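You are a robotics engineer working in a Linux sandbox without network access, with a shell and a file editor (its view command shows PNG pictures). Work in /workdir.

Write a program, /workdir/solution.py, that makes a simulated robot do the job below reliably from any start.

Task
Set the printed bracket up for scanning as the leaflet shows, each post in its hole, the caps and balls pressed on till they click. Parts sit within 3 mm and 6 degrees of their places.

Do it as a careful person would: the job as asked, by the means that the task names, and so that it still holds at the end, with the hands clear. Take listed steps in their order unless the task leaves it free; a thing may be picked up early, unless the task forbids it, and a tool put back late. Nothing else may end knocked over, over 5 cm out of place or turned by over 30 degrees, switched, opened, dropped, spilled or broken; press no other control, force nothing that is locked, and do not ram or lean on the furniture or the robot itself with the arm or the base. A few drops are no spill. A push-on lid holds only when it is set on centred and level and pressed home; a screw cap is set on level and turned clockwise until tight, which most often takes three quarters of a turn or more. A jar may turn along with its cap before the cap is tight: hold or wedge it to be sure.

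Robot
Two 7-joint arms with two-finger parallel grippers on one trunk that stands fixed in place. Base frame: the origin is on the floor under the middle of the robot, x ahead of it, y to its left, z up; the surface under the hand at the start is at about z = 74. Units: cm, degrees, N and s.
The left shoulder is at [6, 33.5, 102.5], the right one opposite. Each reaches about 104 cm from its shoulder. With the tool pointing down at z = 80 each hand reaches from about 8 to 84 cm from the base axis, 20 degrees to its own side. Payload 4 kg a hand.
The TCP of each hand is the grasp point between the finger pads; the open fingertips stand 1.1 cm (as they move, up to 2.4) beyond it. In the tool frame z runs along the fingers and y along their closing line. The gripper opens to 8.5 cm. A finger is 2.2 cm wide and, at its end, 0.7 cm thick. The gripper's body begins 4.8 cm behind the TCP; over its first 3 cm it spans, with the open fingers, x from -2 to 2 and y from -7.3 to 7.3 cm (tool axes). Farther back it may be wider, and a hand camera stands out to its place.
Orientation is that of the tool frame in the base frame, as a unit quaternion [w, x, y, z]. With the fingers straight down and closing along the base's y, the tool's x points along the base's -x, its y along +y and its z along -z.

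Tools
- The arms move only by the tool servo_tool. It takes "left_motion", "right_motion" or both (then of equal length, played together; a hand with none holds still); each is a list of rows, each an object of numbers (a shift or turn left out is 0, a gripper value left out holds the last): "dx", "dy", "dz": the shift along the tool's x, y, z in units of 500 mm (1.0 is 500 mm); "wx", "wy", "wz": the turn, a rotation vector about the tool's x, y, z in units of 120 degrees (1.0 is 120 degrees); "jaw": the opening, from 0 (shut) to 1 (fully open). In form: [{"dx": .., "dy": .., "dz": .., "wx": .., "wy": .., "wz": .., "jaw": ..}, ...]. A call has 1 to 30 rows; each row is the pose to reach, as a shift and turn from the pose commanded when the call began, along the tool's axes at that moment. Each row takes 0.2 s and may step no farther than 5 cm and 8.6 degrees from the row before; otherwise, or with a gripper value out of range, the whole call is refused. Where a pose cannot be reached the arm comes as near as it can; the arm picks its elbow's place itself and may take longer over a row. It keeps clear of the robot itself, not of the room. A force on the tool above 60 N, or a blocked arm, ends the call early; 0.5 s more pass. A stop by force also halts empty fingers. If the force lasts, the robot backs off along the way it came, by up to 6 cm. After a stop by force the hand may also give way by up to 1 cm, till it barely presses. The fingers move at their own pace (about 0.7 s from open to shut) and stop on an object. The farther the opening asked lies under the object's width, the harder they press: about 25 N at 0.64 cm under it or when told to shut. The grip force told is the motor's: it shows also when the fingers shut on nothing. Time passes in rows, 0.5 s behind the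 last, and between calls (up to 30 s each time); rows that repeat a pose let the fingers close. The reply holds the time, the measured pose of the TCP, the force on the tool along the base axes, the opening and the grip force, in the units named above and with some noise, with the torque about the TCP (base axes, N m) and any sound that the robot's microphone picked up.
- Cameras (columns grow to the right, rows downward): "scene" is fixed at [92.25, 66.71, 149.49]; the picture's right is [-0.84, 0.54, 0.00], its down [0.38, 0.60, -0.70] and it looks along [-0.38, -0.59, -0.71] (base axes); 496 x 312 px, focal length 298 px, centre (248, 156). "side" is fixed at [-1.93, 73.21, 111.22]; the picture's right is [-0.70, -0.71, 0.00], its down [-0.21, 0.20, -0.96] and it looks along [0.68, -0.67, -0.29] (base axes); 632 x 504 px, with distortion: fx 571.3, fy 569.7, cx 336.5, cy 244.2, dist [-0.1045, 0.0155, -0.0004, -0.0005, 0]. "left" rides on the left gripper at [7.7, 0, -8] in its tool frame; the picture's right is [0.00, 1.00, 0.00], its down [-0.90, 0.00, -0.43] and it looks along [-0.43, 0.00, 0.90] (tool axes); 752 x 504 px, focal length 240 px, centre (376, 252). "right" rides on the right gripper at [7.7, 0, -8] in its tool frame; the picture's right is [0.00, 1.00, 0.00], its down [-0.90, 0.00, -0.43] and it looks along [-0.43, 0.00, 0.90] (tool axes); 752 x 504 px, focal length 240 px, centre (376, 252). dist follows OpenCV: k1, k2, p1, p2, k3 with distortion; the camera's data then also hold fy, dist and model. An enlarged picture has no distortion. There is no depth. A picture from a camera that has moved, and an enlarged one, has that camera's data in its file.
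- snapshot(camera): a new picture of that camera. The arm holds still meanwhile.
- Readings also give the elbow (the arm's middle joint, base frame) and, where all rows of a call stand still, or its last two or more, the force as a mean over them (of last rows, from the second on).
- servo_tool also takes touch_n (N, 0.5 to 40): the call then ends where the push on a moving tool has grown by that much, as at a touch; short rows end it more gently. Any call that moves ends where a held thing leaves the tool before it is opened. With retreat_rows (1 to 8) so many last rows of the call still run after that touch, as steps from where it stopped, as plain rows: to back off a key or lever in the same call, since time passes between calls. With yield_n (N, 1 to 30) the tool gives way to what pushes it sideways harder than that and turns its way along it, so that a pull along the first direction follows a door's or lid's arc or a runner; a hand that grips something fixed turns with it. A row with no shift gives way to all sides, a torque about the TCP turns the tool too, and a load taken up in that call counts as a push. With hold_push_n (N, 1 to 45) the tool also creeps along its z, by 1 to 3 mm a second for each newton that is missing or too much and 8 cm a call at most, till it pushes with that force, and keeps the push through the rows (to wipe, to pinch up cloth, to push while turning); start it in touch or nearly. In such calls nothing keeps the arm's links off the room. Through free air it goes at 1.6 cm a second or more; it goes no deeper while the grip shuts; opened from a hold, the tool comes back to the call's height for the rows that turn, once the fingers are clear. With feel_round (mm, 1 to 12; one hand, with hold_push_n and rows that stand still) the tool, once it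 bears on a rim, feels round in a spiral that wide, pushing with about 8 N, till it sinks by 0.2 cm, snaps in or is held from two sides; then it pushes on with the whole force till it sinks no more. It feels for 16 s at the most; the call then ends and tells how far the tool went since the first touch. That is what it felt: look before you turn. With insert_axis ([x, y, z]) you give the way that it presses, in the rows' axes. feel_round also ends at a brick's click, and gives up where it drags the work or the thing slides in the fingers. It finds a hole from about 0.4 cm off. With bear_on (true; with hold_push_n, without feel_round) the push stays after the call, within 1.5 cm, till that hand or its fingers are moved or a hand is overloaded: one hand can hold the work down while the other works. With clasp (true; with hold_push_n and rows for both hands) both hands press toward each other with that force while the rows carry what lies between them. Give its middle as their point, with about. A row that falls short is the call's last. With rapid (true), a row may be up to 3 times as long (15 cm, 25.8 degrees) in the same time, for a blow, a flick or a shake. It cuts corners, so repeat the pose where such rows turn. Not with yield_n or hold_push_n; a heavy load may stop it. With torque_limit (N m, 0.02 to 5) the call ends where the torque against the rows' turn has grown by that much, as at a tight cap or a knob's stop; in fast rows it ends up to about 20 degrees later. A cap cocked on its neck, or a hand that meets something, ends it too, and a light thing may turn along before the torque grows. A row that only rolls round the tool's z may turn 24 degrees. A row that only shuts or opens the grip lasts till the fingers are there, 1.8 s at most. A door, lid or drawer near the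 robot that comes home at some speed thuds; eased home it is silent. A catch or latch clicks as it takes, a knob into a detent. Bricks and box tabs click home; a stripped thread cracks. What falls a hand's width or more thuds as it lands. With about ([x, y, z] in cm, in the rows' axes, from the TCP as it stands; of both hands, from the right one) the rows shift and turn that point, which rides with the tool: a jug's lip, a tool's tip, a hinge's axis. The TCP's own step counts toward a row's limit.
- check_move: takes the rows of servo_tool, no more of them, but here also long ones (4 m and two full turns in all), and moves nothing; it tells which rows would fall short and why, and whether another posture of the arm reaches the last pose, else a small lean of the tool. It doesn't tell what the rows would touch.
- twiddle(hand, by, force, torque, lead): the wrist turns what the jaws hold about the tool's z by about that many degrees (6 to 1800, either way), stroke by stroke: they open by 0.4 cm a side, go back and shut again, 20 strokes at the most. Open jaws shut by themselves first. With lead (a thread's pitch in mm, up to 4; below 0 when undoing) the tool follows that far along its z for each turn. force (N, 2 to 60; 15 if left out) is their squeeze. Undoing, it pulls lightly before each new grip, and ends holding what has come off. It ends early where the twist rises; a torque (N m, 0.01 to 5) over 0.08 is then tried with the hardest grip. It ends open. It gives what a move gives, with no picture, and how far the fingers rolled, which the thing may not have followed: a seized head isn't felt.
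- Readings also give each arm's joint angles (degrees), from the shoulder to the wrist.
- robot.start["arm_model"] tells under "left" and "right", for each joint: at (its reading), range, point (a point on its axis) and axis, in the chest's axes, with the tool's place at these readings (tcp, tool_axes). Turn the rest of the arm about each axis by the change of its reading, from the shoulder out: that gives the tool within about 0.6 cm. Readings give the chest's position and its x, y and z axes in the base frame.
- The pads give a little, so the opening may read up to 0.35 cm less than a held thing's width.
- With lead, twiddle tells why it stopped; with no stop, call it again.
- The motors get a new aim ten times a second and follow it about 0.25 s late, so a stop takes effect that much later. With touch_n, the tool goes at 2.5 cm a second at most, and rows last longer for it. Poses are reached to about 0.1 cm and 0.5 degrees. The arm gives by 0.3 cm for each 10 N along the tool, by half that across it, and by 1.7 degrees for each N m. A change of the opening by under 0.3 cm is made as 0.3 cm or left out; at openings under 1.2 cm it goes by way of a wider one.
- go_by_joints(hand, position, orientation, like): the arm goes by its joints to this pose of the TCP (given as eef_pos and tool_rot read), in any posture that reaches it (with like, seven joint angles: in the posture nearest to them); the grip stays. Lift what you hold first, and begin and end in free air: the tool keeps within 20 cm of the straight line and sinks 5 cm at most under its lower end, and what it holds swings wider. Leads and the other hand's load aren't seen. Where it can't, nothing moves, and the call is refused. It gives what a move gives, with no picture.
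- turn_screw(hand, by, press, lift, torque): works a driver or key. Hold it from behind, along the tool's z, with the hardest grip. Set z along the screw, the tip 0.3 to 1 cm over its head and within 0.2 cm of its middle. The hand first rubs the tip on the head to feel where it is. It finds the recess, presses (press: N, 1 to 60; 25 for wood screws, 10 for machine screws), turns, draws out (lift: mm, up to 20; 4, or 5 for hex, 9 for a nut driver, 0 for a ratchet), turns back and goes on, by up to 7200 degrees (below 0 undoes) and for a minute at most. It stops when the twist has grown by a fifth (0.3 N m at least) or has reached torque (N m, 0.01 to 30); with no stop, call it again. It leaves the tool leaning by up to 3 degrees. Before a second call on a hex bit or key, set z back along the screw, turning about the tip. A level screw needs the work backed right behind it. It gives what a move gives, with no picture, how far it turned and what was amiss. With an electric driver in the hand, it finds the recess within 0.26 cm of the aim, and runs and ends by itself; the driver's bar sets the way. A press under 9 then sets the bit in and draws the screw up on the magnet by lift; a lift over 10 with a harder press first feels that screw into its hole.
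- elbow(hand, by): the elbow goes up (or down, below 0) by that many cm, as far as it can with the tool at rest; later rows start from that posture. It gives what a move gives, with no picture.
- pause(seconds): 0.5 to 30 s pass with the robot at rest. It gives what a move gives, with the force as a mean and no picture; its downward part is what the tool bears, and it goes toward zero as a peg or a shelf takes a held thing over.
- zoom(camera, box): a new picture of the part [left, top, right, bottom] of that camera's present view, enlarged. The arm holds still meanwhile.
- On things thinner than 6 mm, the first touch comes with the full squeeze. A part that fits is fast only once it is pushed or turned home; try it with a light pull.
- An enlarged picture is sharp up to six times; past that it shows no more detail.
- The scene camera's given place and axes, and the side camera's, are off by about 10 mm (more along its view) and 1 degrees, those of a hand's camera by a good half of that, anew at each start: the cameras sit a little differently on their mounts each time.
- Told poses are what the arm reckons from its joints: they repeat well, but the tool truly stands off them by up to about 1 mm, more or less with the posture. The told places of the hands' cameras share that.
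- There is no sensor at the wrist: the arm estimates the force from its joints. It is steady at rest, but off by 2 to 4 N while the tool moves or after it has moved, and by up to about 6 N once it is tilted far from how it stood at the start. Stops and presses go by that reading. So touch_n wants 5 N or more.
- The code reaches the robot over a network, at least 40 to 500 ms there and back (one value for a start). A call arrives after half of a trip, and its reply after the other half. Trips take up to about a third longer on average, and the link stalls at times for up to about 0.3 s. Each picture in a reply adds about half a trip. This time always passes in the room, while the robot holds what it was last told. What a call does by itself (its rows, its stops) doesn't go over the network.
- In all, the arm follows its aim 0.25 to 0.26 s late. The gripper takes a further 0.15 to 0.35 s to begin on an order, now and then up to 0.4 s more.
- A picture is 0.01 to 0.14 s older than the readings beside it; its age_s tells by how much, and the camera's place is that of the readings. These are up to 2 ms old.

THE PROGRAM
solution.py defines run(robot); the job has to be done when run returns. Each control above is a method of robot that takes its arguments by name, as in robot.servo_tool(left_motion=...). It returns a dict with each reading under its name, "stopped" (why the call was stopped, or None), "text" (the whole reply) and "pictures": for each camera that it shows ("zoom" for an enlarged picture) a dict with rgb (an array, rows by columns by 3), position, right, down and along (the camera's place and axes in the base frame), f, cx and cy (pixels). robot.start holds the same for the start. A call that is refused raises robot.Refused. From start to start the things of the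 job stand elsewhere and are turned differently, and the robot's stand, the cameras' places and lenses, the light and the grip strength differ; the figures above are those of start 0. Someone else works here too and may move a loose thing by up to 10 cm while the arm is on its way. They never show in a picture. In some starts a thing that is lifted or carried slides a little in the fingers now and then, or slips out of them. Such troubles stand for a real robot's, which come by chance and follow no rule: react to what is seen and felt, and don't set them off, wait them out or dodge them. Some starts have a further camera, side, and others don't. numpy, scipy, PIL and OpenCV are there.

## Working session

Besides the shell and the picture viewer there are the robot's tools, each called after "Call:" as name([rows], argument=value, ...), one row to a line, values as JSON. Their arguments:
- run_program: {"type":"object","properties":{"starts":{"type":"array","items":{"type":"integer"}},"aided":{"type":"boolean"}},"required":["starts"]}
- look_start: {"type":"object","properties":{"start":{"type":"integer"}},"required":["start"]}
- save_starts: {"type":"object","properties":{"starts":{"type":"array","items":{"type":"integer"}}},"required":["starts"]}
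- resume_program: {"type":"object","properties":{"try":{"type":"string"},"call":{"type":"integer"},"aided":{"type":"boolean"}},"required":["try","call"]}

Start 0 reads:
t: 0.0
left_eef_pos: [49.78, 21.76, 106.11]
left_tool_rot: [0.0, -0.001, 1.0, 0.0]
left_ft_force: [0.0, 0.0, 0.0]
left_ft_torque: [0.0, 0.0, 0.0]
left_width: 8.52
left_grip_force: 0.1
left_joint angles: [-1.6, 21.6, -23.8, 78.8, 8.6, 81.4, 158.0]
left_elbow: [21.19, 33.99, 141.7]
right_eef_pos: [50.36, -20.55, 99.64]
right_tool_rot: [0.0, 0.001, 1.0, 0.001]
right_ft_force: [0.0, 0.0, 0.0]
right_ft_torque: [0.0, 0.0, 0.0]
right_width: 8.52
right_grip_force: 0.1
right_joint angles: [-15.2, 31.3, -49.8, 85.4, 24.2, 74.5, 143.0]
right_elbow: [26.5, -39.3, 138.71]
chest position: [0.01, 0.02, 102.48]
chest axes: [[1.0, 0.0004, 0.0], [-0.0004, 1.0, 0.0], [0.0, 0.0, 1.0]]
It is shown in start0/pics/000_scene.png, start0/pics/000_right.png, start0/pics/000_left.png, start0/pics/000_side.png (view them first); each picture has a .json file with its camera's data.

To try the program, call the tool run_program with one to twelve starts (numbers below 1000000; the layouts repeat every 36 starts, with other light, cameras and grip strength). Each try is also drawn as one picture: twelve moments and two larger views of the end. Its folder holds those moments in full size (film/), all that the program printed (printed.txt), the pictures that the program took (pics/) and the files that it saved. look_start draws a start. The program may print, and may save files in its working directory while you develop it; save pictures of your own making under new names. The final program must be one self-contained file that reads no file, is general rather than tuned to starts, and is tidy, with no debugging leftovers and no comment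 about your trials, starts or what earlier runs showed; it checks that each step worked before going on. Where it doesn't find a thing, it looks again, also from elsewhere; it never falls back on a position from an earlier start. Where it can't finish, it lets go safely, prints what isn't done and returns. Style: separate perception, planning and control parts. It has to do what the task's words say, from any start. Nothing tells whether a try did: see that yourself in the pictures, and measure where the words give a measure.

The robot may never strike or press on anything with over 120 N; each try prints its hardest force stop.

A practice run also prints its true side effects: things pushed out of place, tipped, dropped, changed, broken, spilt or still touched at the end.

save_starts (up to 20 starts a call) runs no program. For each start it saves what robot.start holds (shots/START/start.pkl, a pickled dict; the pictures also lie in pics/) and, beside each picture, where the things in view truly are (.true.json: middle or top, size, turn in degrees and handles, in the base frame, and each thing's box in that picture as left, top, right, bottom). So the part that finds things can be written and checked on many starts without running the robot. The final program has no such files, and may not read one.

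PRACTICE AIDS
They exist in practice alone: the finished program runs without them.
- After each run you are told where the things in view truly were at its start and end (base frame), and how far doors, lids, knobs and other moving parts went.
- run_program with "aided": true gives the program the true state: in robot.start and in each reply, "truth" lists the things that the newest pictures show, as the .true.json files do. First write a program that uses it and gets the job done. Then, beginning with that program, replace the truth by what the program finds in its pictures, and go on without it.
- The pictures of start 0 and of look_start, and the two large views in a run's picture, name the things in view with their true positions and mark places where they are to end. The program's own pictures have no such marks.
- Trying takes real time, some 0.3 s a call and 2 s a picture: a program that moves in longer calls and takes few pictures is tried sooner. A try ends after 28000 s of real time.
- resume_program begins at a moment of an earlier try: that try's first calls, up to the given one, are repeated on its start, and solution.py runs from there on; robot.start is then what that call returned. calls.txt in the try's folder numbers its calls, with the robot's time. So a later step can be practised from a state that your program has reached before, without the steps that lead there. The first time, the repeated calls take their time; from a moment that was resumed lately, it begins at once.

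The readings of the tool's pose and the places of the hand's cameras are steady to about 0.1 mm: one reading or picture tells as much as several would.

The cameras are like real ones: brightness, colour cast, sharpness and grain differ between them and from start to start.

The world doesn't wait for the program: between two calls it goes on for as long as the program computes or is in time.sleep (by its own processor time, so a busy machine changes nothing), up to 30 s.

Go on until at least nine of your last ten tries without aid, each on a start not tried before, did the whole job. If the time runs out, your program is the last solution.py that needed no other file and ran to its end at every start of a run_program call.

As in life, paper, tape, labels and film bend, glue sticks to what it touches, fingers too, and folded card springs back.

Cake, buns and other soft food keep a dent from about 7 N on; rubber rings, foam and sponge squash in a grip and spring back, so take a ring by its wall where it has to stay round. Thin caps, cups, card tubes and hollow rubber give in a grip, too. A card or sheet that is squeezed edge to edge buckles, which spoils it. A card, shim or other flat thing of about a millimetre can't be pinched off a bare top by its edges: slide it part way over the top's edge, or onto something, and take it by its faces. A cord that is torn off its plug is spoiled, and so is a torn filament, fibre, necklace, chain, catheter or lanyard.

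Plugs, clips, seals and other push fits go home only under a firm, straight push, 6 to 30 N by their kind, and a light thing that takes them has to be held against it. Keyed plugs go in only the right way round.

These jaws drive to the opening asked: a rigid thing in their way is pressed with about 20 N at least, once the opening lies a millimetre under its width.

```bash
cd /workdir; ls -laR . | head -50; cat start0/pics/*.json; nproc; free -g; python3 --version; python3 -c "import cv2, scipy, numpy; print(cv2.__version__, scipy.__version__, numpy.__version__)"; pip list 2>/dev/null
```

```text
.:
total 16
drwxr-xr-x  4 agent agent 4096 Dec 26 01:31 .
drwxr-xr-x 22 root  root  4096 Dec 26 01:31 ..
drwxr-xr-x  2 agent agent 4096 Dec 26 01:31 pics
drwxr-xr-x  3 agent agent 4096 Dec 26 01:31 start0

./pics:
total 8
drwxr-xr-x 2 agent agent 4096 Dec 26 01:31 .
drwxr-xr-x 4 agent agent 4096 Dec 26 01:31 ..

./start0:
total 12
drwxr-xr-x 3 agent agent 4096 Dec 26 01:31 .
drwxr-xr-x 4 agent agent 4096 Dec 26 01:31 ..
drwxr-xr-x 2 agent agent 4096 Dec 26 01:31 pics

./start0/pics:
total 1824
drwxr-xr-x 2 agent agent   4096 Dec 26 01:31 .
drwxr-xr-x 3 agent agent   4096 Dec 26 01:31 ..
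-rw-r--r-- 1 agent agent    193 Jan  1  1970 000_left.json
-rw-r--r-- 1 agent agent 543066 Jan  1  1970 000_left.png
-rw-r--r-- 1 agent agent    195 Jan  1  1970 000_right.json
-rw-r--r-- 1 agent agent 597164 Jan  1  1970 000_right.png
-rw-r--r-- 1 agent agent    195 Jan  1  1970 000_scene.json
-rw-r--r-- 1 agent agent 277770 Jan  1  1970 000_scene.png
-rw-r--r-- 1 agent agent    277 Jan  1  1970 000_side.json
-rw-r--r-- 1 agent agent 419310 Jan  1  1970 000_side.png
{"position": [42.06, 21.83, 114.07], "right": [-0.003, 1.0, -0.0012], "down": [0.9032, 0.0032, 0.4294], "along": [0.4294, 0.0002, -0.9032], "f": 240.4, "cx": 376.0, "cy": 252.0, "age_s": 0.125}{"position": [42.65, -20.44, 107.54], "right": [-0.0001, 1.0, 0.0004], "down": [0.9033, -0.0001, 0.4291], "along": [0.4291, 0.0004, -0.9033], "f": 240.4, "cx": 376.0, "cy": 252.0, "age_s": 0.121}{"position": [92.25, 66.71, 149.49], "right": [-0.8412, 0.5407, 0.0], "down": [0.3848, 0.5986, -0.7026], "along": [-0.3799, -0.591, -0.7116], "f": 297.6, "cx": 248.0, "cy": 156.0, "age_s": 0.088}{"position": [-1.93, 73.21, 111.22], "right": [-0.7037, -0.7105, 0.0], "down": [-0.2069, 0.2049, -0.9567], "along": [0.6797, -0.6732, -0.2911], "f": 571.3, "cx": 336.5, "cy": 244.2, "fy": 569.7, "dist": [-0.1045, 0.0155, -0.0004, -0.0005, 0], "model": "radial", "age_s": 0.119}2
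               total        used        free      shared  buff/cache   available
Mem:               3           0           3           0           0           3
Swap:              0           0           0
Python 3.13.15
4.12.0 1.16.1 2.3.5
```

View /workdir/start0/pics/000_scene.png

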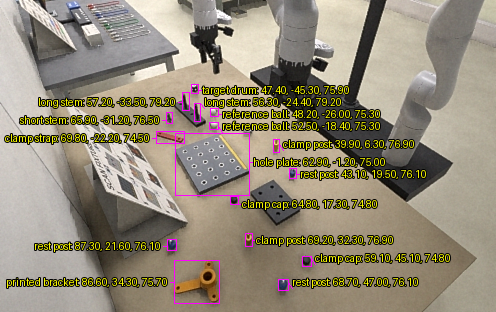

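View /workdir/start0/pics/000_right.png

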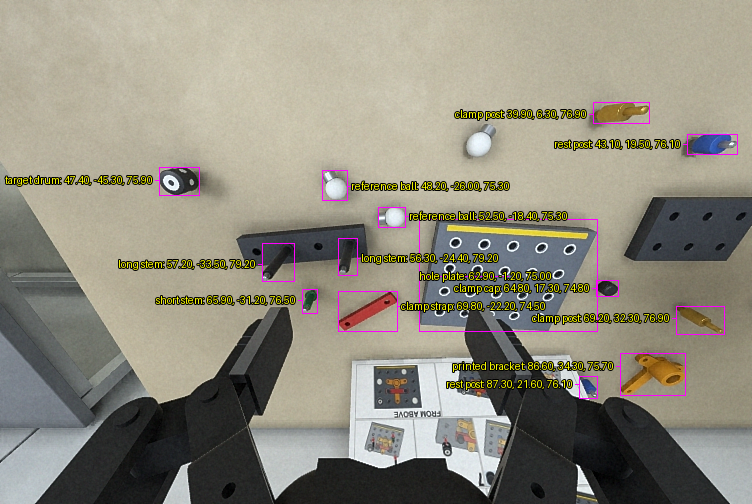

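View /workdir/start0/pics/000_left.png

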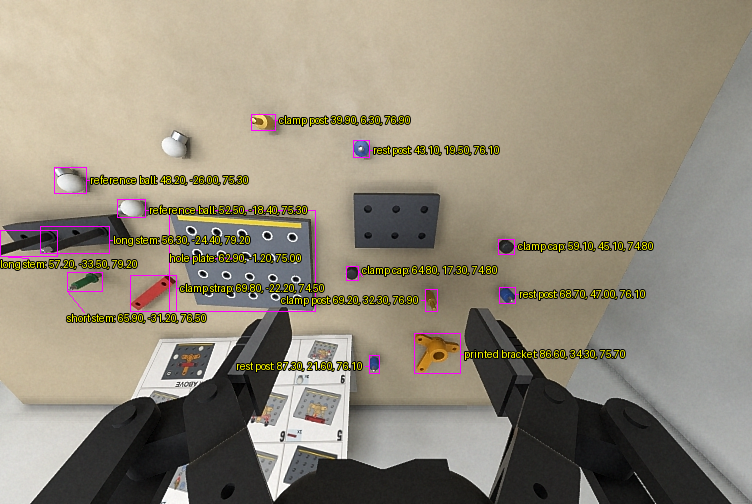

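View /workdir/start0/pics/000_side.png

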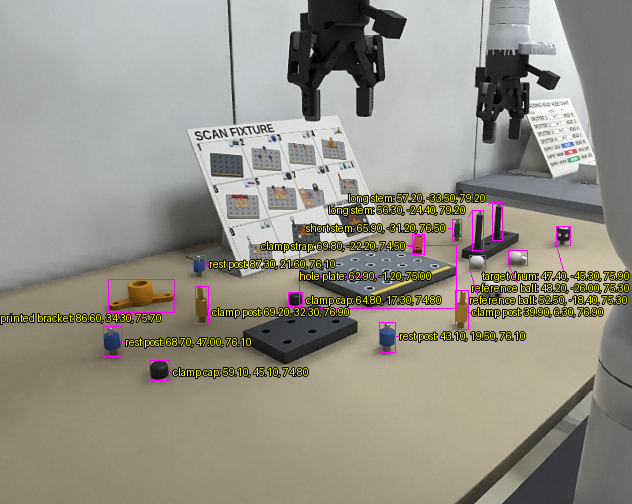

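Call:
save_starts(starts=[0,1,2,3,4,5,6,7,8,9,10,11,12,13,14,15,16,17,18,19])

```text
shots/0: start.pkl, pics/000_scene.true.json, pics/000_right.true.json, pics/000_left.true.json, pics/000_side.true.json
shots/1: start.pkl, pics/000_scene.true.json, pics/000_right.true.json, pics/000_left.true.json, pics/000_side.true.json
shots/2: start.pkl, pics/000_scene.true.json, pics/000_right.true.json, pics/000_left.true.json, pics/000_side.true.json
shots/3: start.pkl, pics/000_scene.true.json, pics/000_right.true.json, pics/000_left.true.json, pics/000_side.true.json
shots/4: start.pkl, pics/000_scene.true.json, pics/000_right.true.json, pics/000_left.true.json, pics/000_side.true.json
shots/5: start.pkl, pics/000_scene.true.json, pics/000_right.true.json, pics/000_left.true.json, pics/000_side.true.json
shots/6: start.pkl, pics/000_scene.true.json, pics/000_right.true.json, pics/000_left.true.json, pics/000_side.true.json
shots/7: start.pkl, pics/000_scene.true.json, pics/000_right.true.json, pics/000_left.true.json, pics/000_side.true.json
shots/8: start.pkl, pics/000_scene.true.json, pics/000_right.true.json, pics/000_left.true.json, pics/000_side.true.json
shots/9: start.pkl, pics/000_scene.true.json, pics/000_right.true.json, pics/000_left.true.json, pics/000_side.true.json
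shots/10: start.pkl, pics/000_scene.true.json, pics/000_right.true.json, pics/000_left.true.json, pics/000_side.true.json
shots/11: start.pkl, pics/000_scene.true.json, pics/000_right.true.json, pics/000_left.true.json, pics/000_side.true.json
shots/12: start.pkl, pics/000_scene.true.json, pics/000_right.true.json, pics/000_left.true.json, pics/000_side.true.json
shots/13: start.pkl, pics/000_scene.true.json, pics/000_right.true.json, pics/000_left.true.json, pics/000_side.true.json
shots/14: start.pkl, pics/000_scene.true.json, pics/000_right.true.json, pics/000_left.true.json, pics/000_side.true.json
shots/15: start.pkl, pics/000_scene.true.json, pics/000_right.true.json, pics/000_left.true.json, pics/000_side.true.json
shots/16: start.pkl, pics/000_scene.true.json, pics/000_right.true.json, pics/000_left.true.json, pics/000_side.true.json
shots/17: start.pkl, pics/000_scene.true.json, pics/000_right.true.json, pics/000_left.true.json, pics/000_side.true.json
shots/18: start.pkl, pics/000_scene.true.json, pics/000_right.true.json, pics/000_left.true.json, pics/000_side.true.json
shots/19: start.pkl, pics/000_scene.true.json, pics/000_right.true.json, pics/000_left.true.json, pics/000_side.true.json
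```

```bash
cd /workdir; ls -R shots/0; cat shots/0/pics/*right.true.json; python3 -c "
import pickle
d=pickle.load(open('shots/0/start.pkl','rb'))
for k,v in d.items():
    if k=='pictures':
        for c,p in v.items(): print(c,{a:(b if a!='rgb' else b.shape) for a,b in p.items()})
    else: print(k,v)
"
```

```text
shots/0:
pics
start.pkl

shots/0/pics:
000_left.json
000_left.png
000_left.true.json
000_right.json
000_right.png
000_right.true.json
000_scene.json
000_scene.png
000_scene.true.json
000_side.json
000_side.png
000_side.true.json
{"time_s": 0.0, "things": [{"name": "hole plate", "centre": [62.9, -1.2, 75.0], "size": [22.4, 18.4, 2.0], "yaw": -94.0, "tilt": 0, "foot_top_z": [74.0, 76.0], "box": [419, 219, 597, 331]}, {"name": "rest post", "centre": [68.7, 47.0, 76.1], "size": [2.2, 2.2, 4.2], "yaw": -120.0, "tilt": 0, "foot_top_z": [74.0, 78.2]}, {"name": "rest post", "centre": [87.3, 21.6, 76.1], "size": [2.2, 2.2, 4.2], "yaw": -54.0, "tilt": 0, "foot_top_z": [74.0, 78.2], "box": [579, 376, 597, 398]}, {"name": "rest post", "centre": [43.1, 19.5, 76.1], "size": [2.2, 2.2, 4.2], "yaw": 137.0, "tilt": 0, "foot_top_z": [74.0, 78.2], "box": [687, 134, 737, 154]}, {"name": "clamp post", "centre": [39.9, 6.3, 76.9], "size": [1.8, 1.8, 5.9], "yaw": 137.0, "tilt": 0, "foot_top_z": [74.0, 79.9], "box": [593, 102, 649, 123]}, {"name": "clamp post", "centre": [69.2, 32.3, 76.9], "size": [1.8, 1.8, 5.9], "yaw": 14.0, "tilt": 0, "foot_top_z": [74.0, 79.9], "box": [676, 306, 724, 334]}, {"name": "printed bracket", "centre": [86.6, 34.3, 75.7], "size": [10.7, 11.0, 3.4], "yaw": -109.0, "tilt": 0, "foot_top_z": [74.0, 77.4], "box": [620, 353, 685, 395]}, {"name": "clamp strap", "centre": [69.8, -22.2, 74.5], "size": [11.2, 2.0, 1.0], "yaw": 125.0, "tilt": 0, "foot_top_z":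 [74.0, 75.0], "box": [338, 291, 397, 331]}, {"name": "long stem", "centre": [56.3, -24.4, 79.2], "size": [2.0, 2.0, 9.3], "yaw": -84.0, "tilt": 0, "foot_top_z": [74.6, 83.9], "box": [338, 238, 357, 275]}, {"name": "long stem", "centre": [57.2, -33.5, 79.2], "size": [2.0, 2.0, 9.3], "yaw": -84.0, "tilt": 0, "foot_top_z": [74.6, 83.9], "box": [262, 243, 294, 281]}, {"name": "short stem", "centre": [65.9, -31.2, 76.5], "size": [2.0, 2.0, 5.1], "yaw": -167.0, "tilt": 0, "foot_top_z": [74.0, 79.1], "box": [302, 289, 317, 313]}, {"name": "target drum", "centre": [47.4, -45.3, 75.9], "size": [3.0, 3.0, 3.8], "yaw": -125.0, "tilt": 0, "foot_top_z": [74.0, 77.8], "box": [159, 167, 199, 195]}, {"name": "clamp cap", "centre": [64.8, 17.3, 74.8], "size": [2.2, 2.2, 1.6], "yaw": -154.0, "tilt": 0, "foot_top_z": [74.0, 75.6], "box": [596, 280, 618, 296]}, {"name": "clamp cap", "centre": [59.1, 45.1, 74.8], "size": [2.2, 2.2, 1.6], "yaw": -146.0, "tilt": 0, "foot_top_z": [74.0, 75.6]}, {"name": "reference ball", "centre": [48.2, -26.0, 75.3], "size": [2.8, 2.8, 3.6], "yaw": -151.0, "tilt": 76, "foot_top_z": [73.5, 77.1], "box": [322, 170, 347, 200]}, {"name": "reference ball", "centre": [52.5, -18.4, 75.3], "size": [2.8, 2.8, 3.6], "yaw": -79.0, "tilt": 76, "foot_top_z": [73.5, 77.1], "box": [378, 207, 405, 227]}]}stopped None
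text t: 0.0
left_eef_pos: [49.78, 21.76, 106.11]
left_tool_rot: [0.0, -0.001, 1.0, 0.0]
left_ft_force: [0.0, 0.0, 0.0]
left_ft_torque: [0.0, 0.0, 0.0]
left_width: 8.52
left_grip_force: 0.1
left_joint angles: [-1.6, 21.6, -23.8, 78.8, 8.6, 81.4, 158.0]
left_elbow: [21.19, 33.99, 141.7]
right_eef_pos: [50.36, -20.55, 99.64]
right_tool_rot: [0.0, 0.001, 1.0, 0.001]
right_ft_force: [0.0, 0.0, 0.0]
right_ft_torque: [0.0, 0.0, 0.0]
right_width: 8.52
right_grip_force: 0.1
right_joint angles: [-15.2, 31.3, -49.8, 85.4, 24.2, 74.5, 143.0]
right_elbow: [26.5, -39.3, 138.71]
chest position: [0.01, 0.02, 102.48]
chest axes: [[1.0, 0.0004, 0.0], [-0.0004, 1.0, 0.0], [0.0, 0.0, 1.0]]
t 0.0
left_eef_pos [49.78, 21.76, 106.11]
left_tool_rot [0.0, -0.001, 1.0, 0.0]
left_ft_force [0.0, 0.0, 0.0]
left_ft_torque [0.0, 0.0, 0.0]
left_width 8.52
left_grip_force 0.1
left_joint angles [-1.6, 21.6, -23.8, 78.8, 8.6, 81.4, 158.0]
left_elbow [21.19, 33.99, 141.7]
right_eef_pos [50.36, -20.55, 99.64]
right_tool_rot [0.0, 0.001, 1.0, 0.001]
right_ft_force [0.0, 0.0, 0.0]
right_ft_torque [0.0, 0.0, 0.0]
right_width 8.52
right_grip_force 0.1
right_joint angles [-15.2, 31.3, -49.8, 85.4, 24.2, 74.5, 143.0]
right_elbow [26.5, -39.3, 138.71]
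chest position [0.01, 0.02, 102.48]
chest axes [[1.0, 0.0004, 0.0], [-0.0004, 1.0, 0.0], [0.0, 0.0, 1.0]]
scene {'position': array([ 92.25,  66.71, 149.49]), 'right': array([-0.8412,  0.5407,  0.    ]), 'down': array([ 0.3848,  0.5986, -0.7026]), 'along': array([-0.3799, -0.591 , -0.7116]), 'f': 297.6, 'cx': 248.0, 'cy': 156.0, 'age_s': 0.088, 'rgb': (312, 496, 3)}
right {'position': array([ 42.65, -20.44, 107.54]), 'right': array([-1.e-04,  1.e+00,  4.e-04]), 'down': array([ 9.033e-01, -1.000e-04,  4.291e-01]), 'along': array([ 4.291e-01,  4.000e-04, -9.033e-01]), 'f': 240.4, 'cx': 376.0, 'cy': 252.0, 'age_s': 0.121, 'rgb': (504, 752, 3)}
left {'position': array([ 42.06,  21.83, 114.07]), 'right': array([-0.003 ,  1.    , -0.0012]), 'down': array([0.9032, 0.0032, 0.4294]), 'along': array([ 4.294e-01,  2.000e-04, -9.032e-01]), 'f': 240.4, 'cx': 376.0, 'cy': 252.0, 'age_s': 0.125, 'rgb': (504, 752, 3)}
side {'position': array([ -1.93,  73.21, 111.22]), 'right': array([-0.7037, -0.7105,  0.    ]), 'down': array([-0.2069,  0.2049, -0.9567]), 'along': array([ 0.6797, -0.6732, -0.2911]), 'f': 571.3, 'cx': 336.5, 'cy': 244.2, 'fy': 569.7, 'dist': array([-0.1045,  0.0155, -0.0004, -0.0005,  0.    ]), 'model': 'radial', 'age_s': 0.119, 'rgb': (504, 632, 3)}
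arm_model {'left': {'at': [-1.57, 21.6, -23.76, 78.81, 8.6, 81.38, 157.96], 'range': [[-175.0, 175.0], [-126.0, 126.0], [-175.0, 175.0], [2.0, 145.0], [-175.0, 175.0], [-117.0, 117.0], [-175.0, 175.0]], 'point': [[6.0, 33.0, -12.84], [5.99, 33.54, 0.0], [13.71, 34.39, 19.56], [21.23, 34.01, 39.22], [40.11, 25.7, 36.18], [49.82, 21.76, 34.59], [49.8, 21.74, 17.85]], 'axis': [[0.0, 0.0, -1.0], [-0.0274, 0.9996, 0.0], [0.368, 0.0101, 0.9298], [0.3494, 0.9252, -0.1483], [0.9167, -0.3702, -0.1501], [0.3744, 0.9273, -0.0004], [-0.0004, -0.0003, -1.0]], 'slides': [False, False, False, False, False, False, False], 'tcp': [49.8, 21.74, 3.64], 'tool_axes': [[-1.0, -0.0009, 0.0004], [-0.0009, 1.0, -0.0003], [-0.0004, -0.0003, -1.0]]}, 'right': {'at': [-15.18, 31.26, -49.76, 85.44, 24.18, 74.53, 142.95], 'range': [[-175.0, 175.0], [-126.0, 126.0], [-175.0, 175.0], [2.0, 145.0], [-175.0, 175.0], [-117.0, 117.0], [-175.0, 175.0]], 'point': [[6.0, -33.0, -12.84], [5.86, -33.52, 0.0], [16.23, -36.99, 17.98], [26.47, -39.34, 36.22], [42.23, -26.76, 30.92], [50.38, -20.61, 28.1], [50.36, -20.57, 11.36]], 'axis': [[0.0, 0.0, 1.0], [0.2619, 0.9651, 0.0], [-0.5008, 0.1359, -0.8548], [-0.4606, 0.7943, 0.3961], [-0.7703, -0.5795, 0.2662], [-0.6009, 0.7994, 0.0015], [0.0004, -0.0015, 1.0]], 'slides': [False, False, False, False, False, False, False], 'tcp': [50.36, -20.55, -2.85], 'tool_axes': [[-1.0, 0.0021, 0.0004], [0.0021, 1.0, 0.0015], [-0.0004, 0.0015, -1.0]]}}
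```

```bash
cd /workdir; mkdir -p v; cat > mont.py <<'E'
import sys
from PIL import Image, ImageDraw
def mont(files, out, cols, w=None, labels=None):
    ims=[Image.open(f).convert('RGB') if isinstance(f,str) else f for f in files]
    if w: ims=[i.resize((w,int(i.height*w/i.width)),Image.LANCZOS) for i in ims]
    W=max(i.width for i in ims);H=max(i.height for i in ims)
    rows=(len(ims)+cols-1)//cols
    M=Image.new('RGB',(W*cols,H*rows))
    for k,i in enumerate(ims):
        M.paste(i,((k%cols)*W,(k//cols)*H))
        ImageDraw.Draw(M).text(((k%cols)*W+3,(k//cols)*H+3),str(labels[k] if labels else (files[k][-28:] if isinstance(files[k],str) else k)),fill=(255,0,0))
    M.save(out)
if __name__=='__main__':
    mont(sys.argv[4:],sys.argv[1],int(sys.argv[2]),int(sys.argv[3]) or None)
E
python3 mont.py v/a.png 3 0 shots/{1,2,3,4,5,6,7,8,9}/pics/000_scene.png;python3 mont.py v/b.png 2 0 shots/{1,2,3}/pics/000_{right,left}.png
```

```text
(no output)
```

View /workdir/v/a.png

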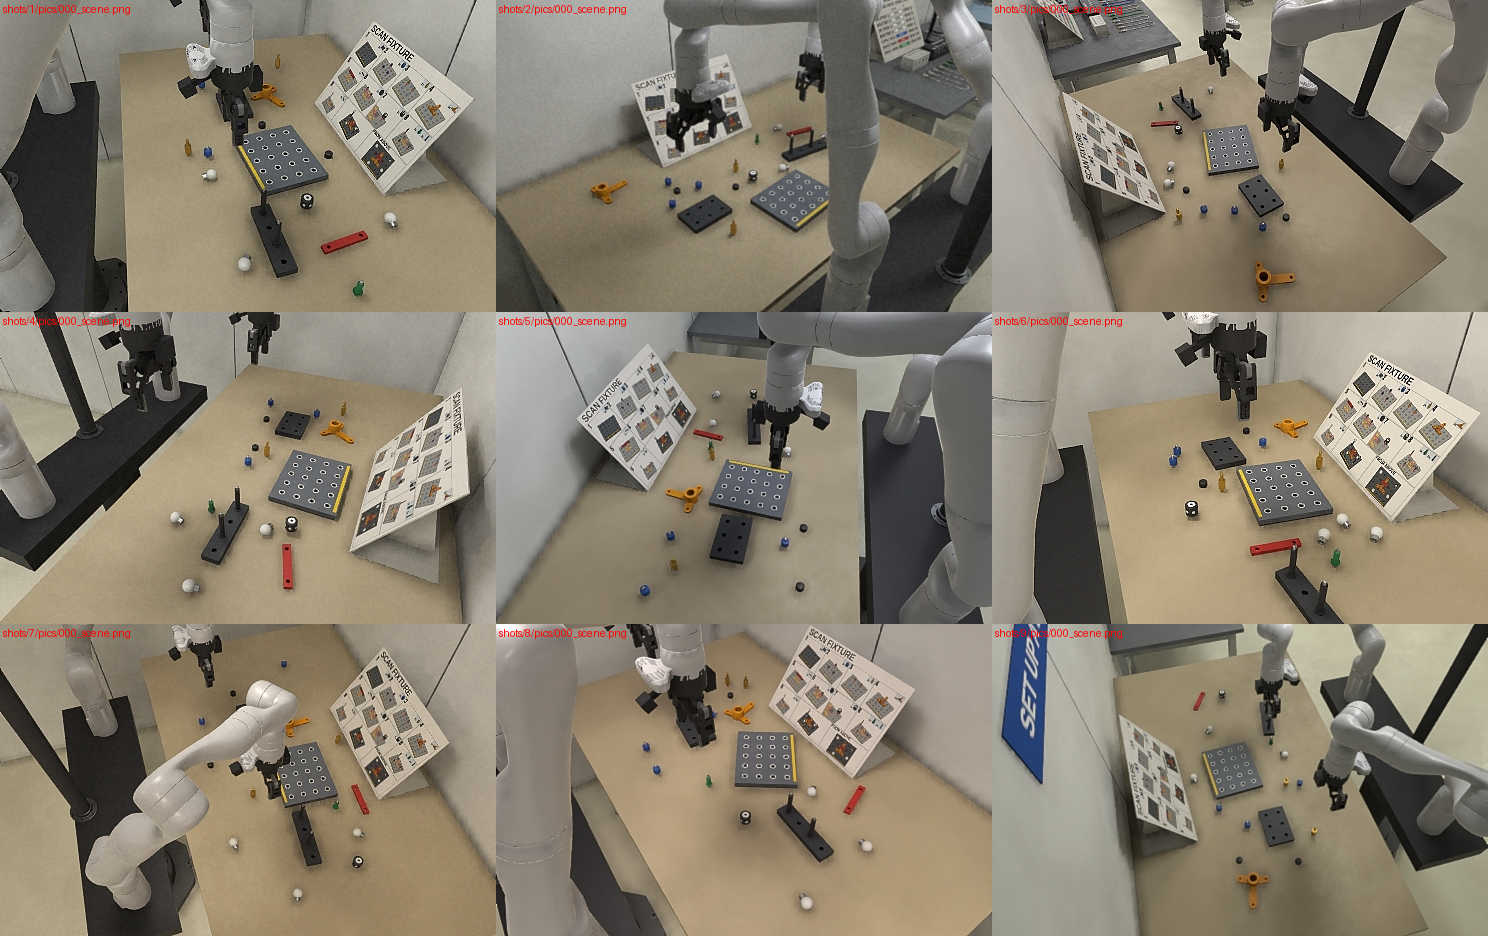

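View /workdir/v/b.png

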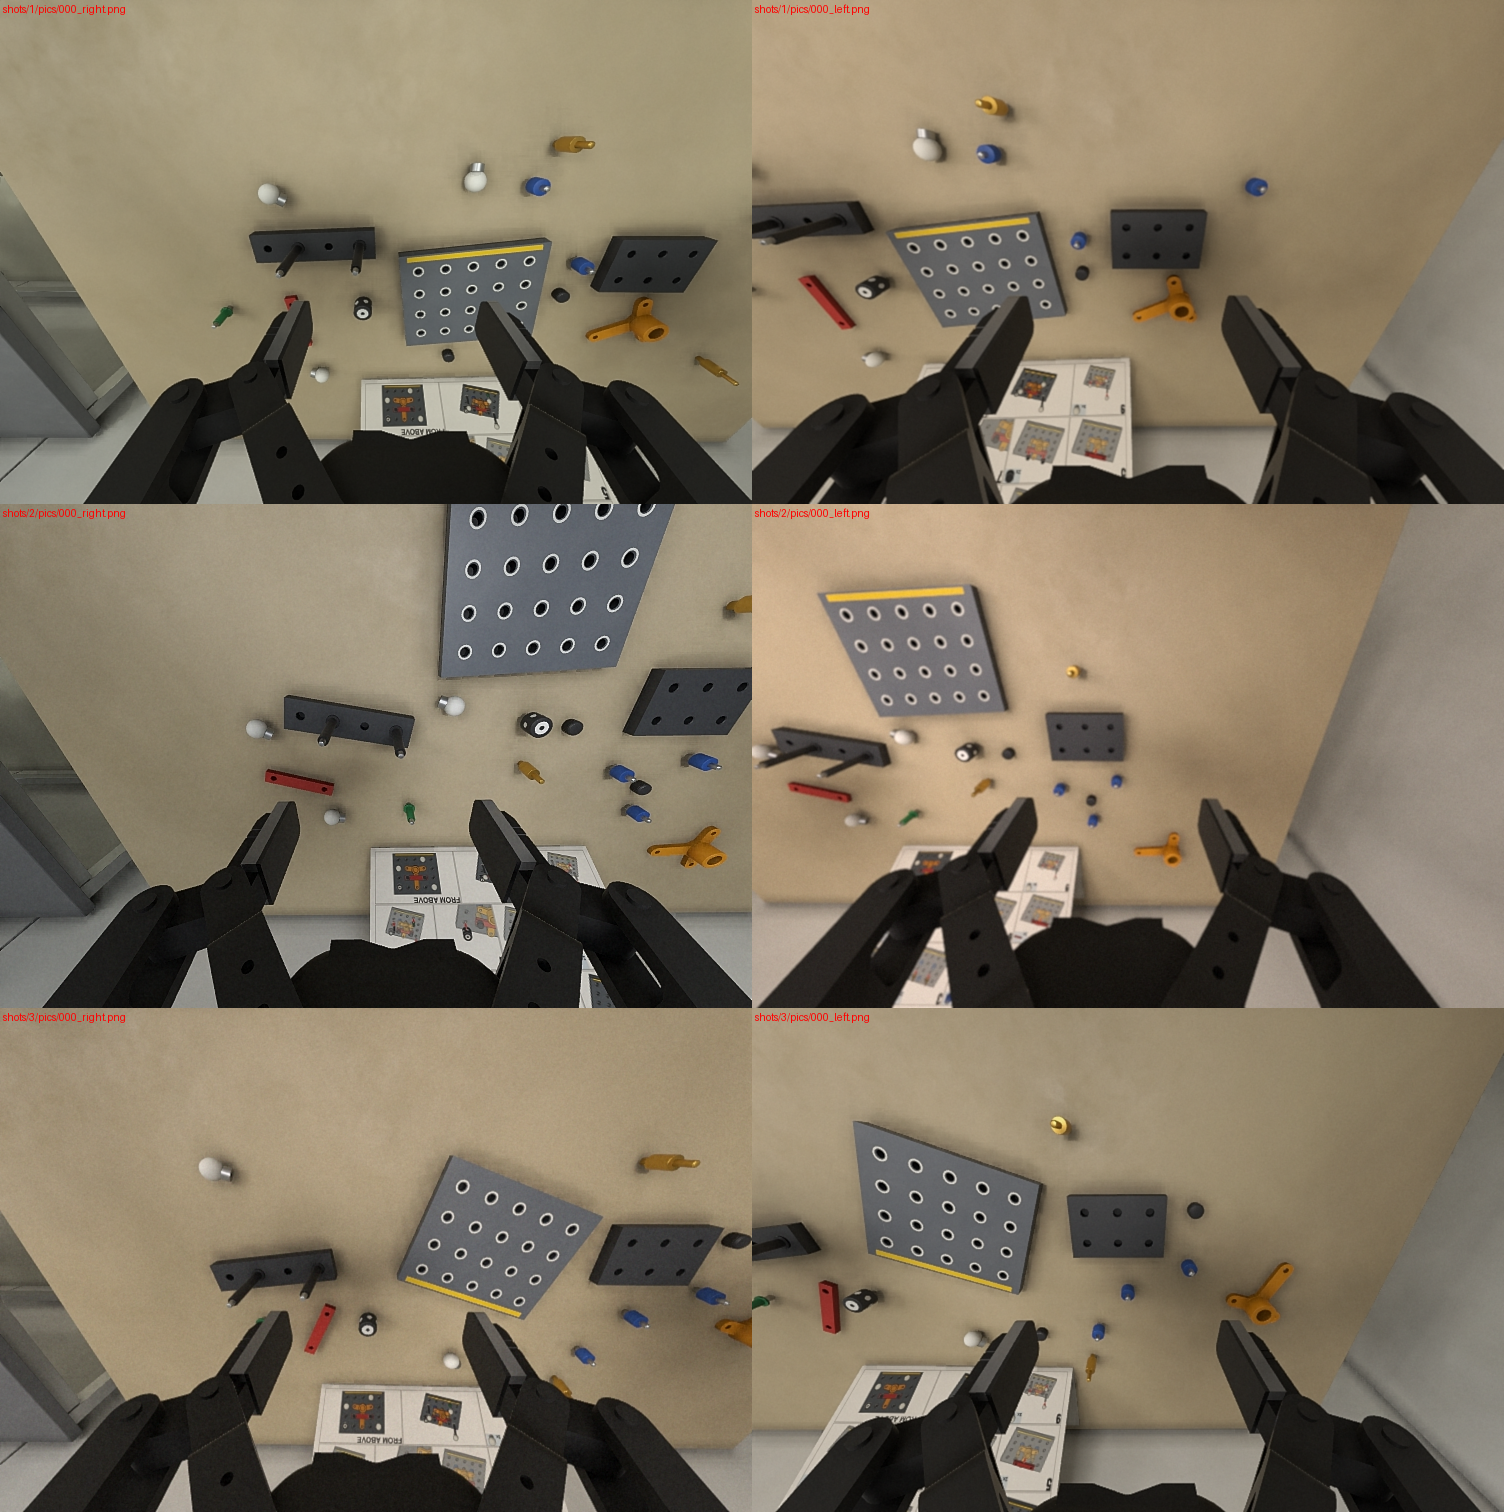

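Call:
save_starts(starts=[20,21,22,23,24,25,26,27,28,29,30,31,32,33,34,35])

```text
shots/20: start.pkl, pics/000_scene.true.json, pics/000_right.true.json, pics/000_left.true.json, pics/000_side.true.json
shots/21: start.pkl, pics/000_scene.true.json, pics/000_right.true.json, pics/000_left.true.json, pics/000_side.true.json
shots/22: start.pkl, pics/000_scene.true.json, pics/000_right.true.json, pics/000_left.true.json, pics/000_side.true.json
shots/23: start.pkl, pics/000_scene.true.json, pics/000_right.true.json, pics/000_left.true.json, pics/000_side.true.json
shots/24: start.pkl, pics/000_scene.true.json, pics/000_right.true.json, pics/000_left.true.json, pics/000_side.true.json
shots/25: start.pkl, pics/000_scene.true.json, pics/000_right.true.json, pics/000_left.true.json, pics/000_side.true.json
shots/26: start.pkl, pics/000_scene.true.json, pics/000_right.true.json, pics/000_left.true.json, pics/000_side.true.json
shots/27: start.pkl, pics/000_scene.true.json, pics/000_right.true.json, pics/000_left.true.json, pics/000_side.true.json
shots/28: start.pkl, pics/000_scene.true.json, pics/000_right.true.json, pics/000_left.true.json, pics/000_side.true.json
shots/29: start.pkl, pics/000_scene.true.json, pics/000_right.true.json, pics/000_left.true.json, pics/000_side.true.json
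shots/30: start.pkl, pics/000_scene.true.json, pics/000_right.true.json, pics/000_left.true.json, pics/000_side.true.json
shots/31: start.pkl, pics/000_scene.true.json, pics/000_right.true.json, pics/000_left.true.json, pics/000_side.true.json
shots/32: start.pkl, pics/000_scene.true.json, pics/000_right.true.json, pics/000_left.true.json, pics/000_side.true.json
shots/33: start.pkl, pics/000_scene.true.json, pics/000_right.true.json, pics/000_left.true.json, pics/000_side.true.json
shots/34: start.pkl, pics/000_scene.true.json, pics/000_right.true.json, pics/000_left.true.json, pics/000_side.true.json
shots/35: start.pkl, pics/000_scene.true.json, pics/000_right.true.json, pics/000_left.true.json, pics/000_side.true.json
```

```bash
cd /workdir; cat > truth.py <<'E'
import json,glob,pickle,numpy as np
def truth(s):
    return json.load(open(f'shots/{s}/pics/000_right.true.json'))['things']
def alltruth(s):
    out=[]
    for f in sorted(glob.glob(f'shots/{s}/pics/*.true.json')):
        for t in json.load(open(f))['things']:
            if not any(t['name']==o['name'] and t['centre']==o['centre'] for o in out): out.append(t)
    return out
if __name__=='__main__':
  for s in range(36):
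    T=alltruth(s)
    d=pickle.load(open(f'shots/{s}/start.pkl','rb'))
    print(s,len(T),'chest',d['chest position'],'L',d['left_eef_pos'],'R',d['right_eef_pos'], list(d['pictures']))
    if s<8:
      print('   ','; '.join(f"{t['name']} {t['centre']} {t['yaw']:.0f}/{t['tilt']}" for t in T))
E
python3 truth.py
cat > solution.py <<'E'
import numpy as np
def run(robot):
    p=robot.start['pictures']
    print({k:v['rgb'].shape for k,v in p.items()})
    r=robot.zoom(camera='side',box=[180,105,400,285])
    print(r['text'])
    r=robot.zoom(camera='side',box=[180,105,290,195])
    r=robot.zoom(camera='side',box=[270,105,380,195])
    r=robot.zoom(camera='side',box=[200,185,310,285])
    r=robot.zoom(camera='side',box=[290,175,400,265])
    r=robot.zoom(camera='right',box=[340,350,470,440])
    print({k:v for k,v in r['pictures']['zoom'].items() if k!='rgb'}, r['pictures']['zoom']['rgb'].shape)
E
```

```text
0 16 chest [0.01, 0.02, 102.48] L [49.78, 21.76, 106.11] R [50.36, -20.55, 99.64] ['scene', 'right', 'left', 'side']
    hole plate [62.9, -1.2, 75.0] -94/0; rest post [68.7, 47.0, 76.1] -120/0; rest post [87.3, 21.6, 76.1] -54/0; rest post [43.1, 19.5, 76.1] 137/0; clamp post [39.9, 6.3, 76.9] 137/0; clamp post [69.2, 32.3, 76.9] 14/0; printed bracket [86.6, 34.3, 75.7] -109/0; clamp strap [69.8, -22.2, 74.5] 125/0; long stem [56.3, -24.4, 79.2] -84/0; long stem [57.2, -33.5, 79.2] -84/0; short stem [65.9, -31.2, 76.5] -167/0; target drum [47.4, -45.3, 75.9] -125/0; clamp cap [64.8, 17.3, 74.8] -154/0; clamp cap [59.1, 45.1, 74.8] -146/0; reference ball [48.2, -26.0, 75.3] -151/76; reference ball [52.5, -18.4, 75.3] -79/76
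1 16 chest [0.01, 0.01, 102.49] L [52.05, 15.54, 101.41] R [49.65, -21.98, 99.77] ['scene', 'right', 'left', 'side']
    hole plate [65.6, -7.4, 75.0] -83/0; rest post [59.1, 8.4, 76.1] -18/0; rest post [51.3, 32.8, 76.1] -78/0; rest post [47.2, -1.8, 76.1] 125/0; clamp post [80.7, 40.8, 76.9] -143/0; clamp post [42.2, 0.3, 76.9] 152/0; printed bracket [72.9, 21.5, 75.7] -154/0; clamp strap [71.8, -37.0, 74.5] 8/0; long stem [56.0, -25.5, 79.2] -87/0; long stem [56.4, -34.7, 79.2] -87/0; short stem [68.9, -48.9, 76.5] 166/0; target drum [67.0, -25.2, 75.9] 71/0; clamp cap [79.8, -8.9, 74.8] -180/0; clamp cap [65.5, 8.2, 74.8] -160/0; reference ball [48.7, -37.3, 75.3] 59/76; reference ball [46.3, -9.8, 75.3] 177/76
2 16 chest [-0.01, -0.01, 102.49] L [46.26, 42.27, 107.89] R [53.56, -9.35, 100.56] ['scene', 'right', 'left', 'side']
    hole plate [40.8, 9.6, 75.0] -87/0; rest post [63.4, 40.5, 76.1] 14/0; rest post [73.4, 35.3, 76.1] 78/0; rest post [65.4, 29.0, 76.1] -178/0; clamp post [42.7, 34.1, 76.9] 89/0; clamp post [64.4, 13.8, 76.9] 71/0; printed bracket [83.9, 49.8, 75.7] -176/0; clamp strap [67.5, -22.5, 74.5] 75/0; long stem [58.1, -6.8, 79.2] -100/0; long stem [56.5, -15.9, 79.2] -100/0; short stem [72.6, -4.1, 76.5] -137/0; target drum [57.0, 12.8, 75.9] -60/0; clamp cap [58.0, 19.6, 74.8] -30/0; clamp cap [69.0, 35.0, 74.8] -40/0; reference ball [57.8, -26.8, 75.3] 56/76; reference ball [54.4, 0.9, 75.3] -106/76
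3 16 chest [0.01, 0.01, 102.46] L [51.79, 16.45, 101.51] R [47.97, -25.53, 99.66] ['scene', 'right', 'left', 'side']
    hole plate [53.3, -9.0, 75.0] 70/0; rest post [65.2, 16.4, 76.1] -105/0; rest post [73.4, 11.2, 76.1] -104/0; rest post [60.7, 25.9, 76.1] -167/0; clamp post [81.1, 9.4, 76.9] -160/0; clamp post [41.6, 8.6, 76.9] -172/0; printed bracket [65.9, 40.2, 75.7] 65/0; clamp strap [69.3, -35.9, 74.5] -25/0; long stem [56.4, -34.5, 79.2] -83/0; long stem [57.5, -43.6, 79.2] -83/0; short stem [67.2, -45.3, 76.5] 110/0; target drum [66.4, -27.1, 75.9] -100/0; clamp cap [52.1, 26.2, 74.8] -85/0; clamp cap [75.1, 0.4, 74.8] -102/0; reference ball [79.3, -4.9, 75.3] 170/76; reference ball [42.7, -46.3, 75.3] 69/76
4 16 chest [-0.01, 0.01, 102.48] L [47.83, 25.71, 100.09] R [41.78, -19.16, 107.75] ['scene', 'right', 'left', 'side']
    hole plate [72.9, 3.2, 75.0] 89/0; rest post [47.5, 40.0, 76.1] -2/0; rest post [52.8, 3.8, 76.1] 101/0; rest post [65.9, 38.6, 76.1] 74/0; clamp post [74.6, 44.2, 76.9] -3/0; clamp post [56.5, 10.3, 76.9] 4/0; printed bracket [76.4, 30.8, 75.7] -124/0; clamp strap [74.3, -25.6, 74.5] -71/0; long stem [57.5, -15.1, 79.2] -90/0; long stem [57.5, -24.3, 79.2] -90/0; short stem [51.0, -17.4, 76.5] -165/0; target drum [72.0, -15.3, 75.9] -177/0; clamp cap [51.8, 12.6, 74.8] 36/0; clamp cap [49.4, 30.2, 74.8] -155/0; reference ball [44.1, -23.4, 75.3] -9/76; reference ball [56.8, -38.7, 75.3] 10/76
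5 16 chest [0.01, -0.01, 102.49] L [44.09, 13.1, 104.9] R [49.57, -22.34, 104.5] ['scene', 'right', 'left', 'side']
    hole plate [52.3, 1.5, 75.0] -4/0; rest post [39.7, 19.2, 76.1] 174/0; rest post [72.1, 39.5, 76.1] -177/0; rest post [71.2, 23.4, 76.1] 115/0; clamp post [67.9, -8.7, 76.9] 151/0; clamp post [67.2, 31.7, 76.9] -114/0; printed bracket [73.3, 8.2, 75.7] -97/0; clamp strap [72.8, -20.1, 74.5] 171/0; long stem [55.8, -21.1, 79.2] -77/0; long stem [57.8, -30.1, 79.2] -77/0; short stem [69.6, -12.9, 76.5] 108/0; target drum [60.7, -45.0, 75.9] 15/0; clamp cap [35.1, 12.8, 74.8] -8/0; clamp cap [34.4, 30.3, 74.8] 101/0; reference ball [75.7, -43.1, 75.3] 49/76; reference ball [72.5, -26.2, 75.3] -90/76
6 16 chest [0.0, 0.0, 102.47] L [52.15, 34.81, 103.21] R [45.16, -8.59, 106.61] ['scene', 'right', 'left', 'side']
    hole plate [62.3, 2.4, 75.0] -98/0; rest post [67.1, 24.6, 76.1] 22/0; rest post [39.4, 24.0, 76.1] 155/0; rest post [41.8, 29.0, 76.1] 119/0; clamp post [76.9, 8.3, 76.9] -38/0; clamp post [48.3, 8.3, 76.9] -156/0; printed bracket [82.5, 32.6, 75.7] -75/0; clamp strap [52.2, -15.1, 74.5] 172/0; long stem [51.1, -24.4, 79.2] -85/0; long stem [51.9, -33.6, 79.2] -85/0; short stem [61.4, -24.2, 76.5] 45/0; target drum [38.3, 1.7, 75.9] -121/0; clamp cap [66.1, 35.2, 74.8] -61/0; clamp cap [44.5, 12.6, 74.8] 98/0; reference ball [74.3, -20.4, 75.3] -141/76; reference ball [70.1, -14.0, 75.3] -85/76
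7 16 chest [-0.02, 0.0, 102.5] L [42.89, 16.54, 105.8] R [48.9, -23.73, 102.64] ['scene', 'right', 'left', 'side']
    hole plate [67.9, -8.8, 75.0] -93/0; rest post [74.9, 22.9, 76.1] -148/0; rest post [80.0, 42.4, 76.1] -87/0; rest post [40.7, 23.3, 76.1] 69/0; clamp post [49.2, -12.2, 76.9] -16/0; clamp post [85.3, 0.1, 76.9] -70/0; printed bracket [74.4, 13.1, 75.7] -88/0; clamp strap [83.2, -23.9, 74.5] -93/0; long stem [61.4, -24.6, 79.2] -96/0; long stem [60.5, -33.7, 79.2] -96/0; short stem [73.8, -24.4, 76.5] 27/0; target drum [72.2, -44.4, 75.9] -168/0; clamp cap [38.9, 4.4, 74.8] 166/0; clamp cap [56.0, 34.3, 74.8] -58/0; reference ball [51.5, -47.9, 75.3] -111/76; reference ball [38.3, -26.8, 75.3] -80/76
8 16 chest [0.0, -0.0, 102.47] L [49.44, 22.68, 104.84] R [42.9, -16.62, 108.55] ['scene', 'right', 'left', 'side']
9 16 chest [-0.01, 0.01, 102.49] L [47.34, 26.67, 101.59] R [52.51, -14.04, 99.16] ['scene', 'right', 'left', 'side']
10 16 chest [0.01, 0.0, 102.48] L [48.26, 25.04, 106.82] R [53.4, -9.93, 100.73] ['scene', 'right', 'left', 'side']
11 16 chest [-0.01, -0.01, 102.48] L [54.09, 31.75, 99.51] R [53.57, -8.49, 101.38] ['scene', 'right', 'left', 'side']
12 16 chest [0.01, -0.01, 102.47] L [51.76, 26.61, 103.52] R [42.8, -16.76, 107.72] ['scene', 'right', 'left', 'side']
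13 16 chest [0.01, -0.01, 102.5] L [41.92, 18.92, 107.78] R [51.81, -26.43, 100.76] ['scene', 'right', 'left', 'side']
14 16 chest [0.0, -0.01, 102.47] L [45.09, 9.04, 107.71] R [47.42, -26.62, 105.46] ['scene', 'right', 'left', 'side']
15 16 chest [-0.01, 0.0, 102.48] L [41.94, 34.6, 107.95] R [45.23, -8.09, 106.32] ['scene', 'right', 'left', 'side']
16 16 chest [-0.01, 0.0, 102.47] L [46.25, 28.55, 103.49] R [42.62, -17.28, 107.85] ['scene', 'right', 'left', 'side']
17 16 chest [-0.01, -0.0, 102.46] L [47.84, 25.82, 106.96] R [52.1, -15.27, 101.61] ['scene', 'right', 'left', 'side']
18 16 chest [-0.0, 0.0, 102.47] L [48.82, 23.86, 101.13] R [43.01, -16.21, 105.45] ['scene', 'right', 'left', 'side']
19 16 chest [-0.01, 0.01, 102.48] L [50.22, 20.77, 99.08] R [44.61, -11.06, 105.08] ['scene', 'right', 'left', 'side']
20 16 chest [0.01, 0.01, 102.47] L [41.75, 34.91, 108.05] R [44.58, -11.07, 106.75] ['scene', 'right', 'left', 'side']
21 16 chest [0.01, -0.01, 102.49] L [49.78, 31.44, 99.76] R [50.06, -21.11, 101.54] ['scene', 'right', 'left', 'side']
22 16 chest [0.01, 0.01, 102.47] L [50.67, 19.55, 99.94] R [48.96, -23.64, 102.42] ['scene', 'right', 'left', 'side']
23 16 chest [-0.01, 0.0, 102.47] L [45.25, 30.14, 103.9] R [43.6, -14.58, 109.12] ['scene', 'right', 'left', 'side']
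24 16 chest [0.0, -0.0, 102.49] L [52.35, 14.63, 102.1] R [46.47, -28.22, 108.38] ['scene', 'right', 'left', 'side']
25 16 chest [-0.01, 0.0, 102.49] L [52.54, 13.85, 98.12] R [48.39, -24.78, 101.44] ['scene', 'right', 'left', 'side']
26 16 chest [0.01, 0.0, 102.49] L [51.91, 35.19, 98.41] R [51.99, -15.76, 100.64] ['scene', 'right', 'left', 'side']
27 16 chest [0.0, 0.0, 102.48] L [48.85, 23.76, 104.7] R [51.27, -18.1, 99.13] ['scene', 'right', 'left', 'side']
28 16 chest [0.02, -0.01, 102.48] L [50.96, 18.87, 98.87] R [51.72, -16.56, 102.75] ['scene', 'right', 'left', 'side']
29 16 chest [-0.0, 0.0, 102.48] L [42.82, 16.91, 105.79] R [56.56, -34.47, 100.1] ['scene', 'right', 'left', 'side']
30 16 chest [-0.0, 0.01, 102.47] L [44.99, 30.58, 106.97] R [44.69, -11.06, 105.42] ['scene', 'right', 'left', 'side']
31 16 chest [0.01, -0.01, 102.49] L [48.26, 25.03, 100.81] R [50.94, -18.88, 101.14] ['scene', 'right', 'left', 'side']
32 16 chest [0.0, -0.01, 102.48] L [50.48, 20.08, 99.07] R [52.24, -15.03, 100.49] ['scene', 'right', 'left', 'side']
33 16 chest [-0.01, 0.0, 102.47] L [52.48, 13.97, 99.46] R [41.92, -18.86, 107.61] ['scene', 'right', 'left', 'side']
34 16 chest [-0.01, 0.01, 102.47] L [45.95, 29.04, 107.08] R [52.96, -11.98, 101.41] ['scene', 'right', 'left', 'side']
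35 16 chest [-0.01, -0.02, 102.48] L [50.63, 19.55, 102.04] R [50.14, -21.04, 99.72] ['scene', 'right', 'left', 'side']
```

Call:
run_program(starts=[0])

```text
start 0: the program ran to its end; ended at 2 s after 6 calls; force stops 0; side effects: none; picture: runs/003_start0/film.png
truly, at the start (base frame, cm): hole plate middle [62.9, -1.2, 75.0], turned -94.0 degrees; rest post middle [68.7, 47.0, 76.1], turned -120.0 degrees; rest post middle [87.3, 21.6, 76.1], turned -54.0 degrees; rest post middle [43.1, 19.5, 76.1], turned 137.0 degrees; clamp post middle [39.9, 6.3, 76.9], turned 137.0 degrees; clamp post middle [69.2, 32.3, 76.9], turned 14.0 degrees; printed bracket middle [86.6, 34.3, 75.7], turned -109.0 degrees; clamp strap middle [69.8, -22.2, 74.5], turned 125.0 degrees; long stem middle [56.3, -24.4, 79.2], turned -84.0 degrees; long stem middle [57.2, -33.5, 79.2], turned -84.0 degrees; short stem middle [65.9, -31.2, 76.5], turned -167.0 degrees; target drum middle [47.4, -45.3, 75.9], turned -125.0 degrees; clamp cap middle [64.8, 17.3, 74.8], turned -154.0 degrees; clamp cap middle [59.1, 45.1, 74.8], turned -146.0 degrees; reference ball middle [48.2, -26.0, 75.3], turned -151.0 degrees; reference ball middle [52.5, -18.4, 75.3], turned -79.0 degrees
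truly, at the end (base frame, cm): hole plate middle [62.9, -1.2, 75.0], turned -94.0 degrees; rest post middle [68.7, 47.0, 76.1], turned -120.0 degrees; rest post middle [87.3, 21.6, 76.1], turned -54.0 degrees; rest post middle [43.1, 19.5, 76.1], turned 137.0 degrees; clamp post middle [39.9, 6.3, 76.9], turned 137.0 degrees; clamp post middle [69.2, 32.3, 76.9], turned 14.0 degrees; printed bracket middle [86.6, 34.3, 75.7], turned -109.0 degrees; clamp strap middle [69.8, -22.2, 74.5], turned 125.0 degrees; long stem middle [56.3, -24.4, 79.2], turned -84.0 degrees; long stem middle [57.2, -33.5, 79.2], turned -84.0 degrees; short stem middle [65.9, -31.2, 76.5], turned -167.0 degrees; target drum middle [47.4, -45.3, 75.9], turned -125.0 degrees; clamp cap middle [64.8, 17.3, 74.8], turned -154.0 degrees; clamp cap middle [59.1, 45.1, 74.8], turned -146.0 degrees; reference ball middle [48.2, -26.0, 75.3], turned -151.0 degrees; reference ball middle [52.5, -18.4, 75.3], turned -79.0 degrees
{'scene': (312, 496, 3), 'right': (504, 752, 3), 'left': (504, 752, 3), 'side': (504, 632, 3)}
2.76 times; it has an f, cx and cy of its own
{'position': array([ 42.65, -20.46, 107.54]), 'right': array([2.e-04, 1.e+00, 4.e-04]), 'down': array([ 9.033e-01, -3.000e-04,  4.291e-01]), 'along': array([ 4.291e-01,  2.000e-04, -9.033e-01]), 'f': 1346.2, 'cx': 213.6, 'cy': -548.8, 'age_s': 0.11} (504, 752, 3)
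```

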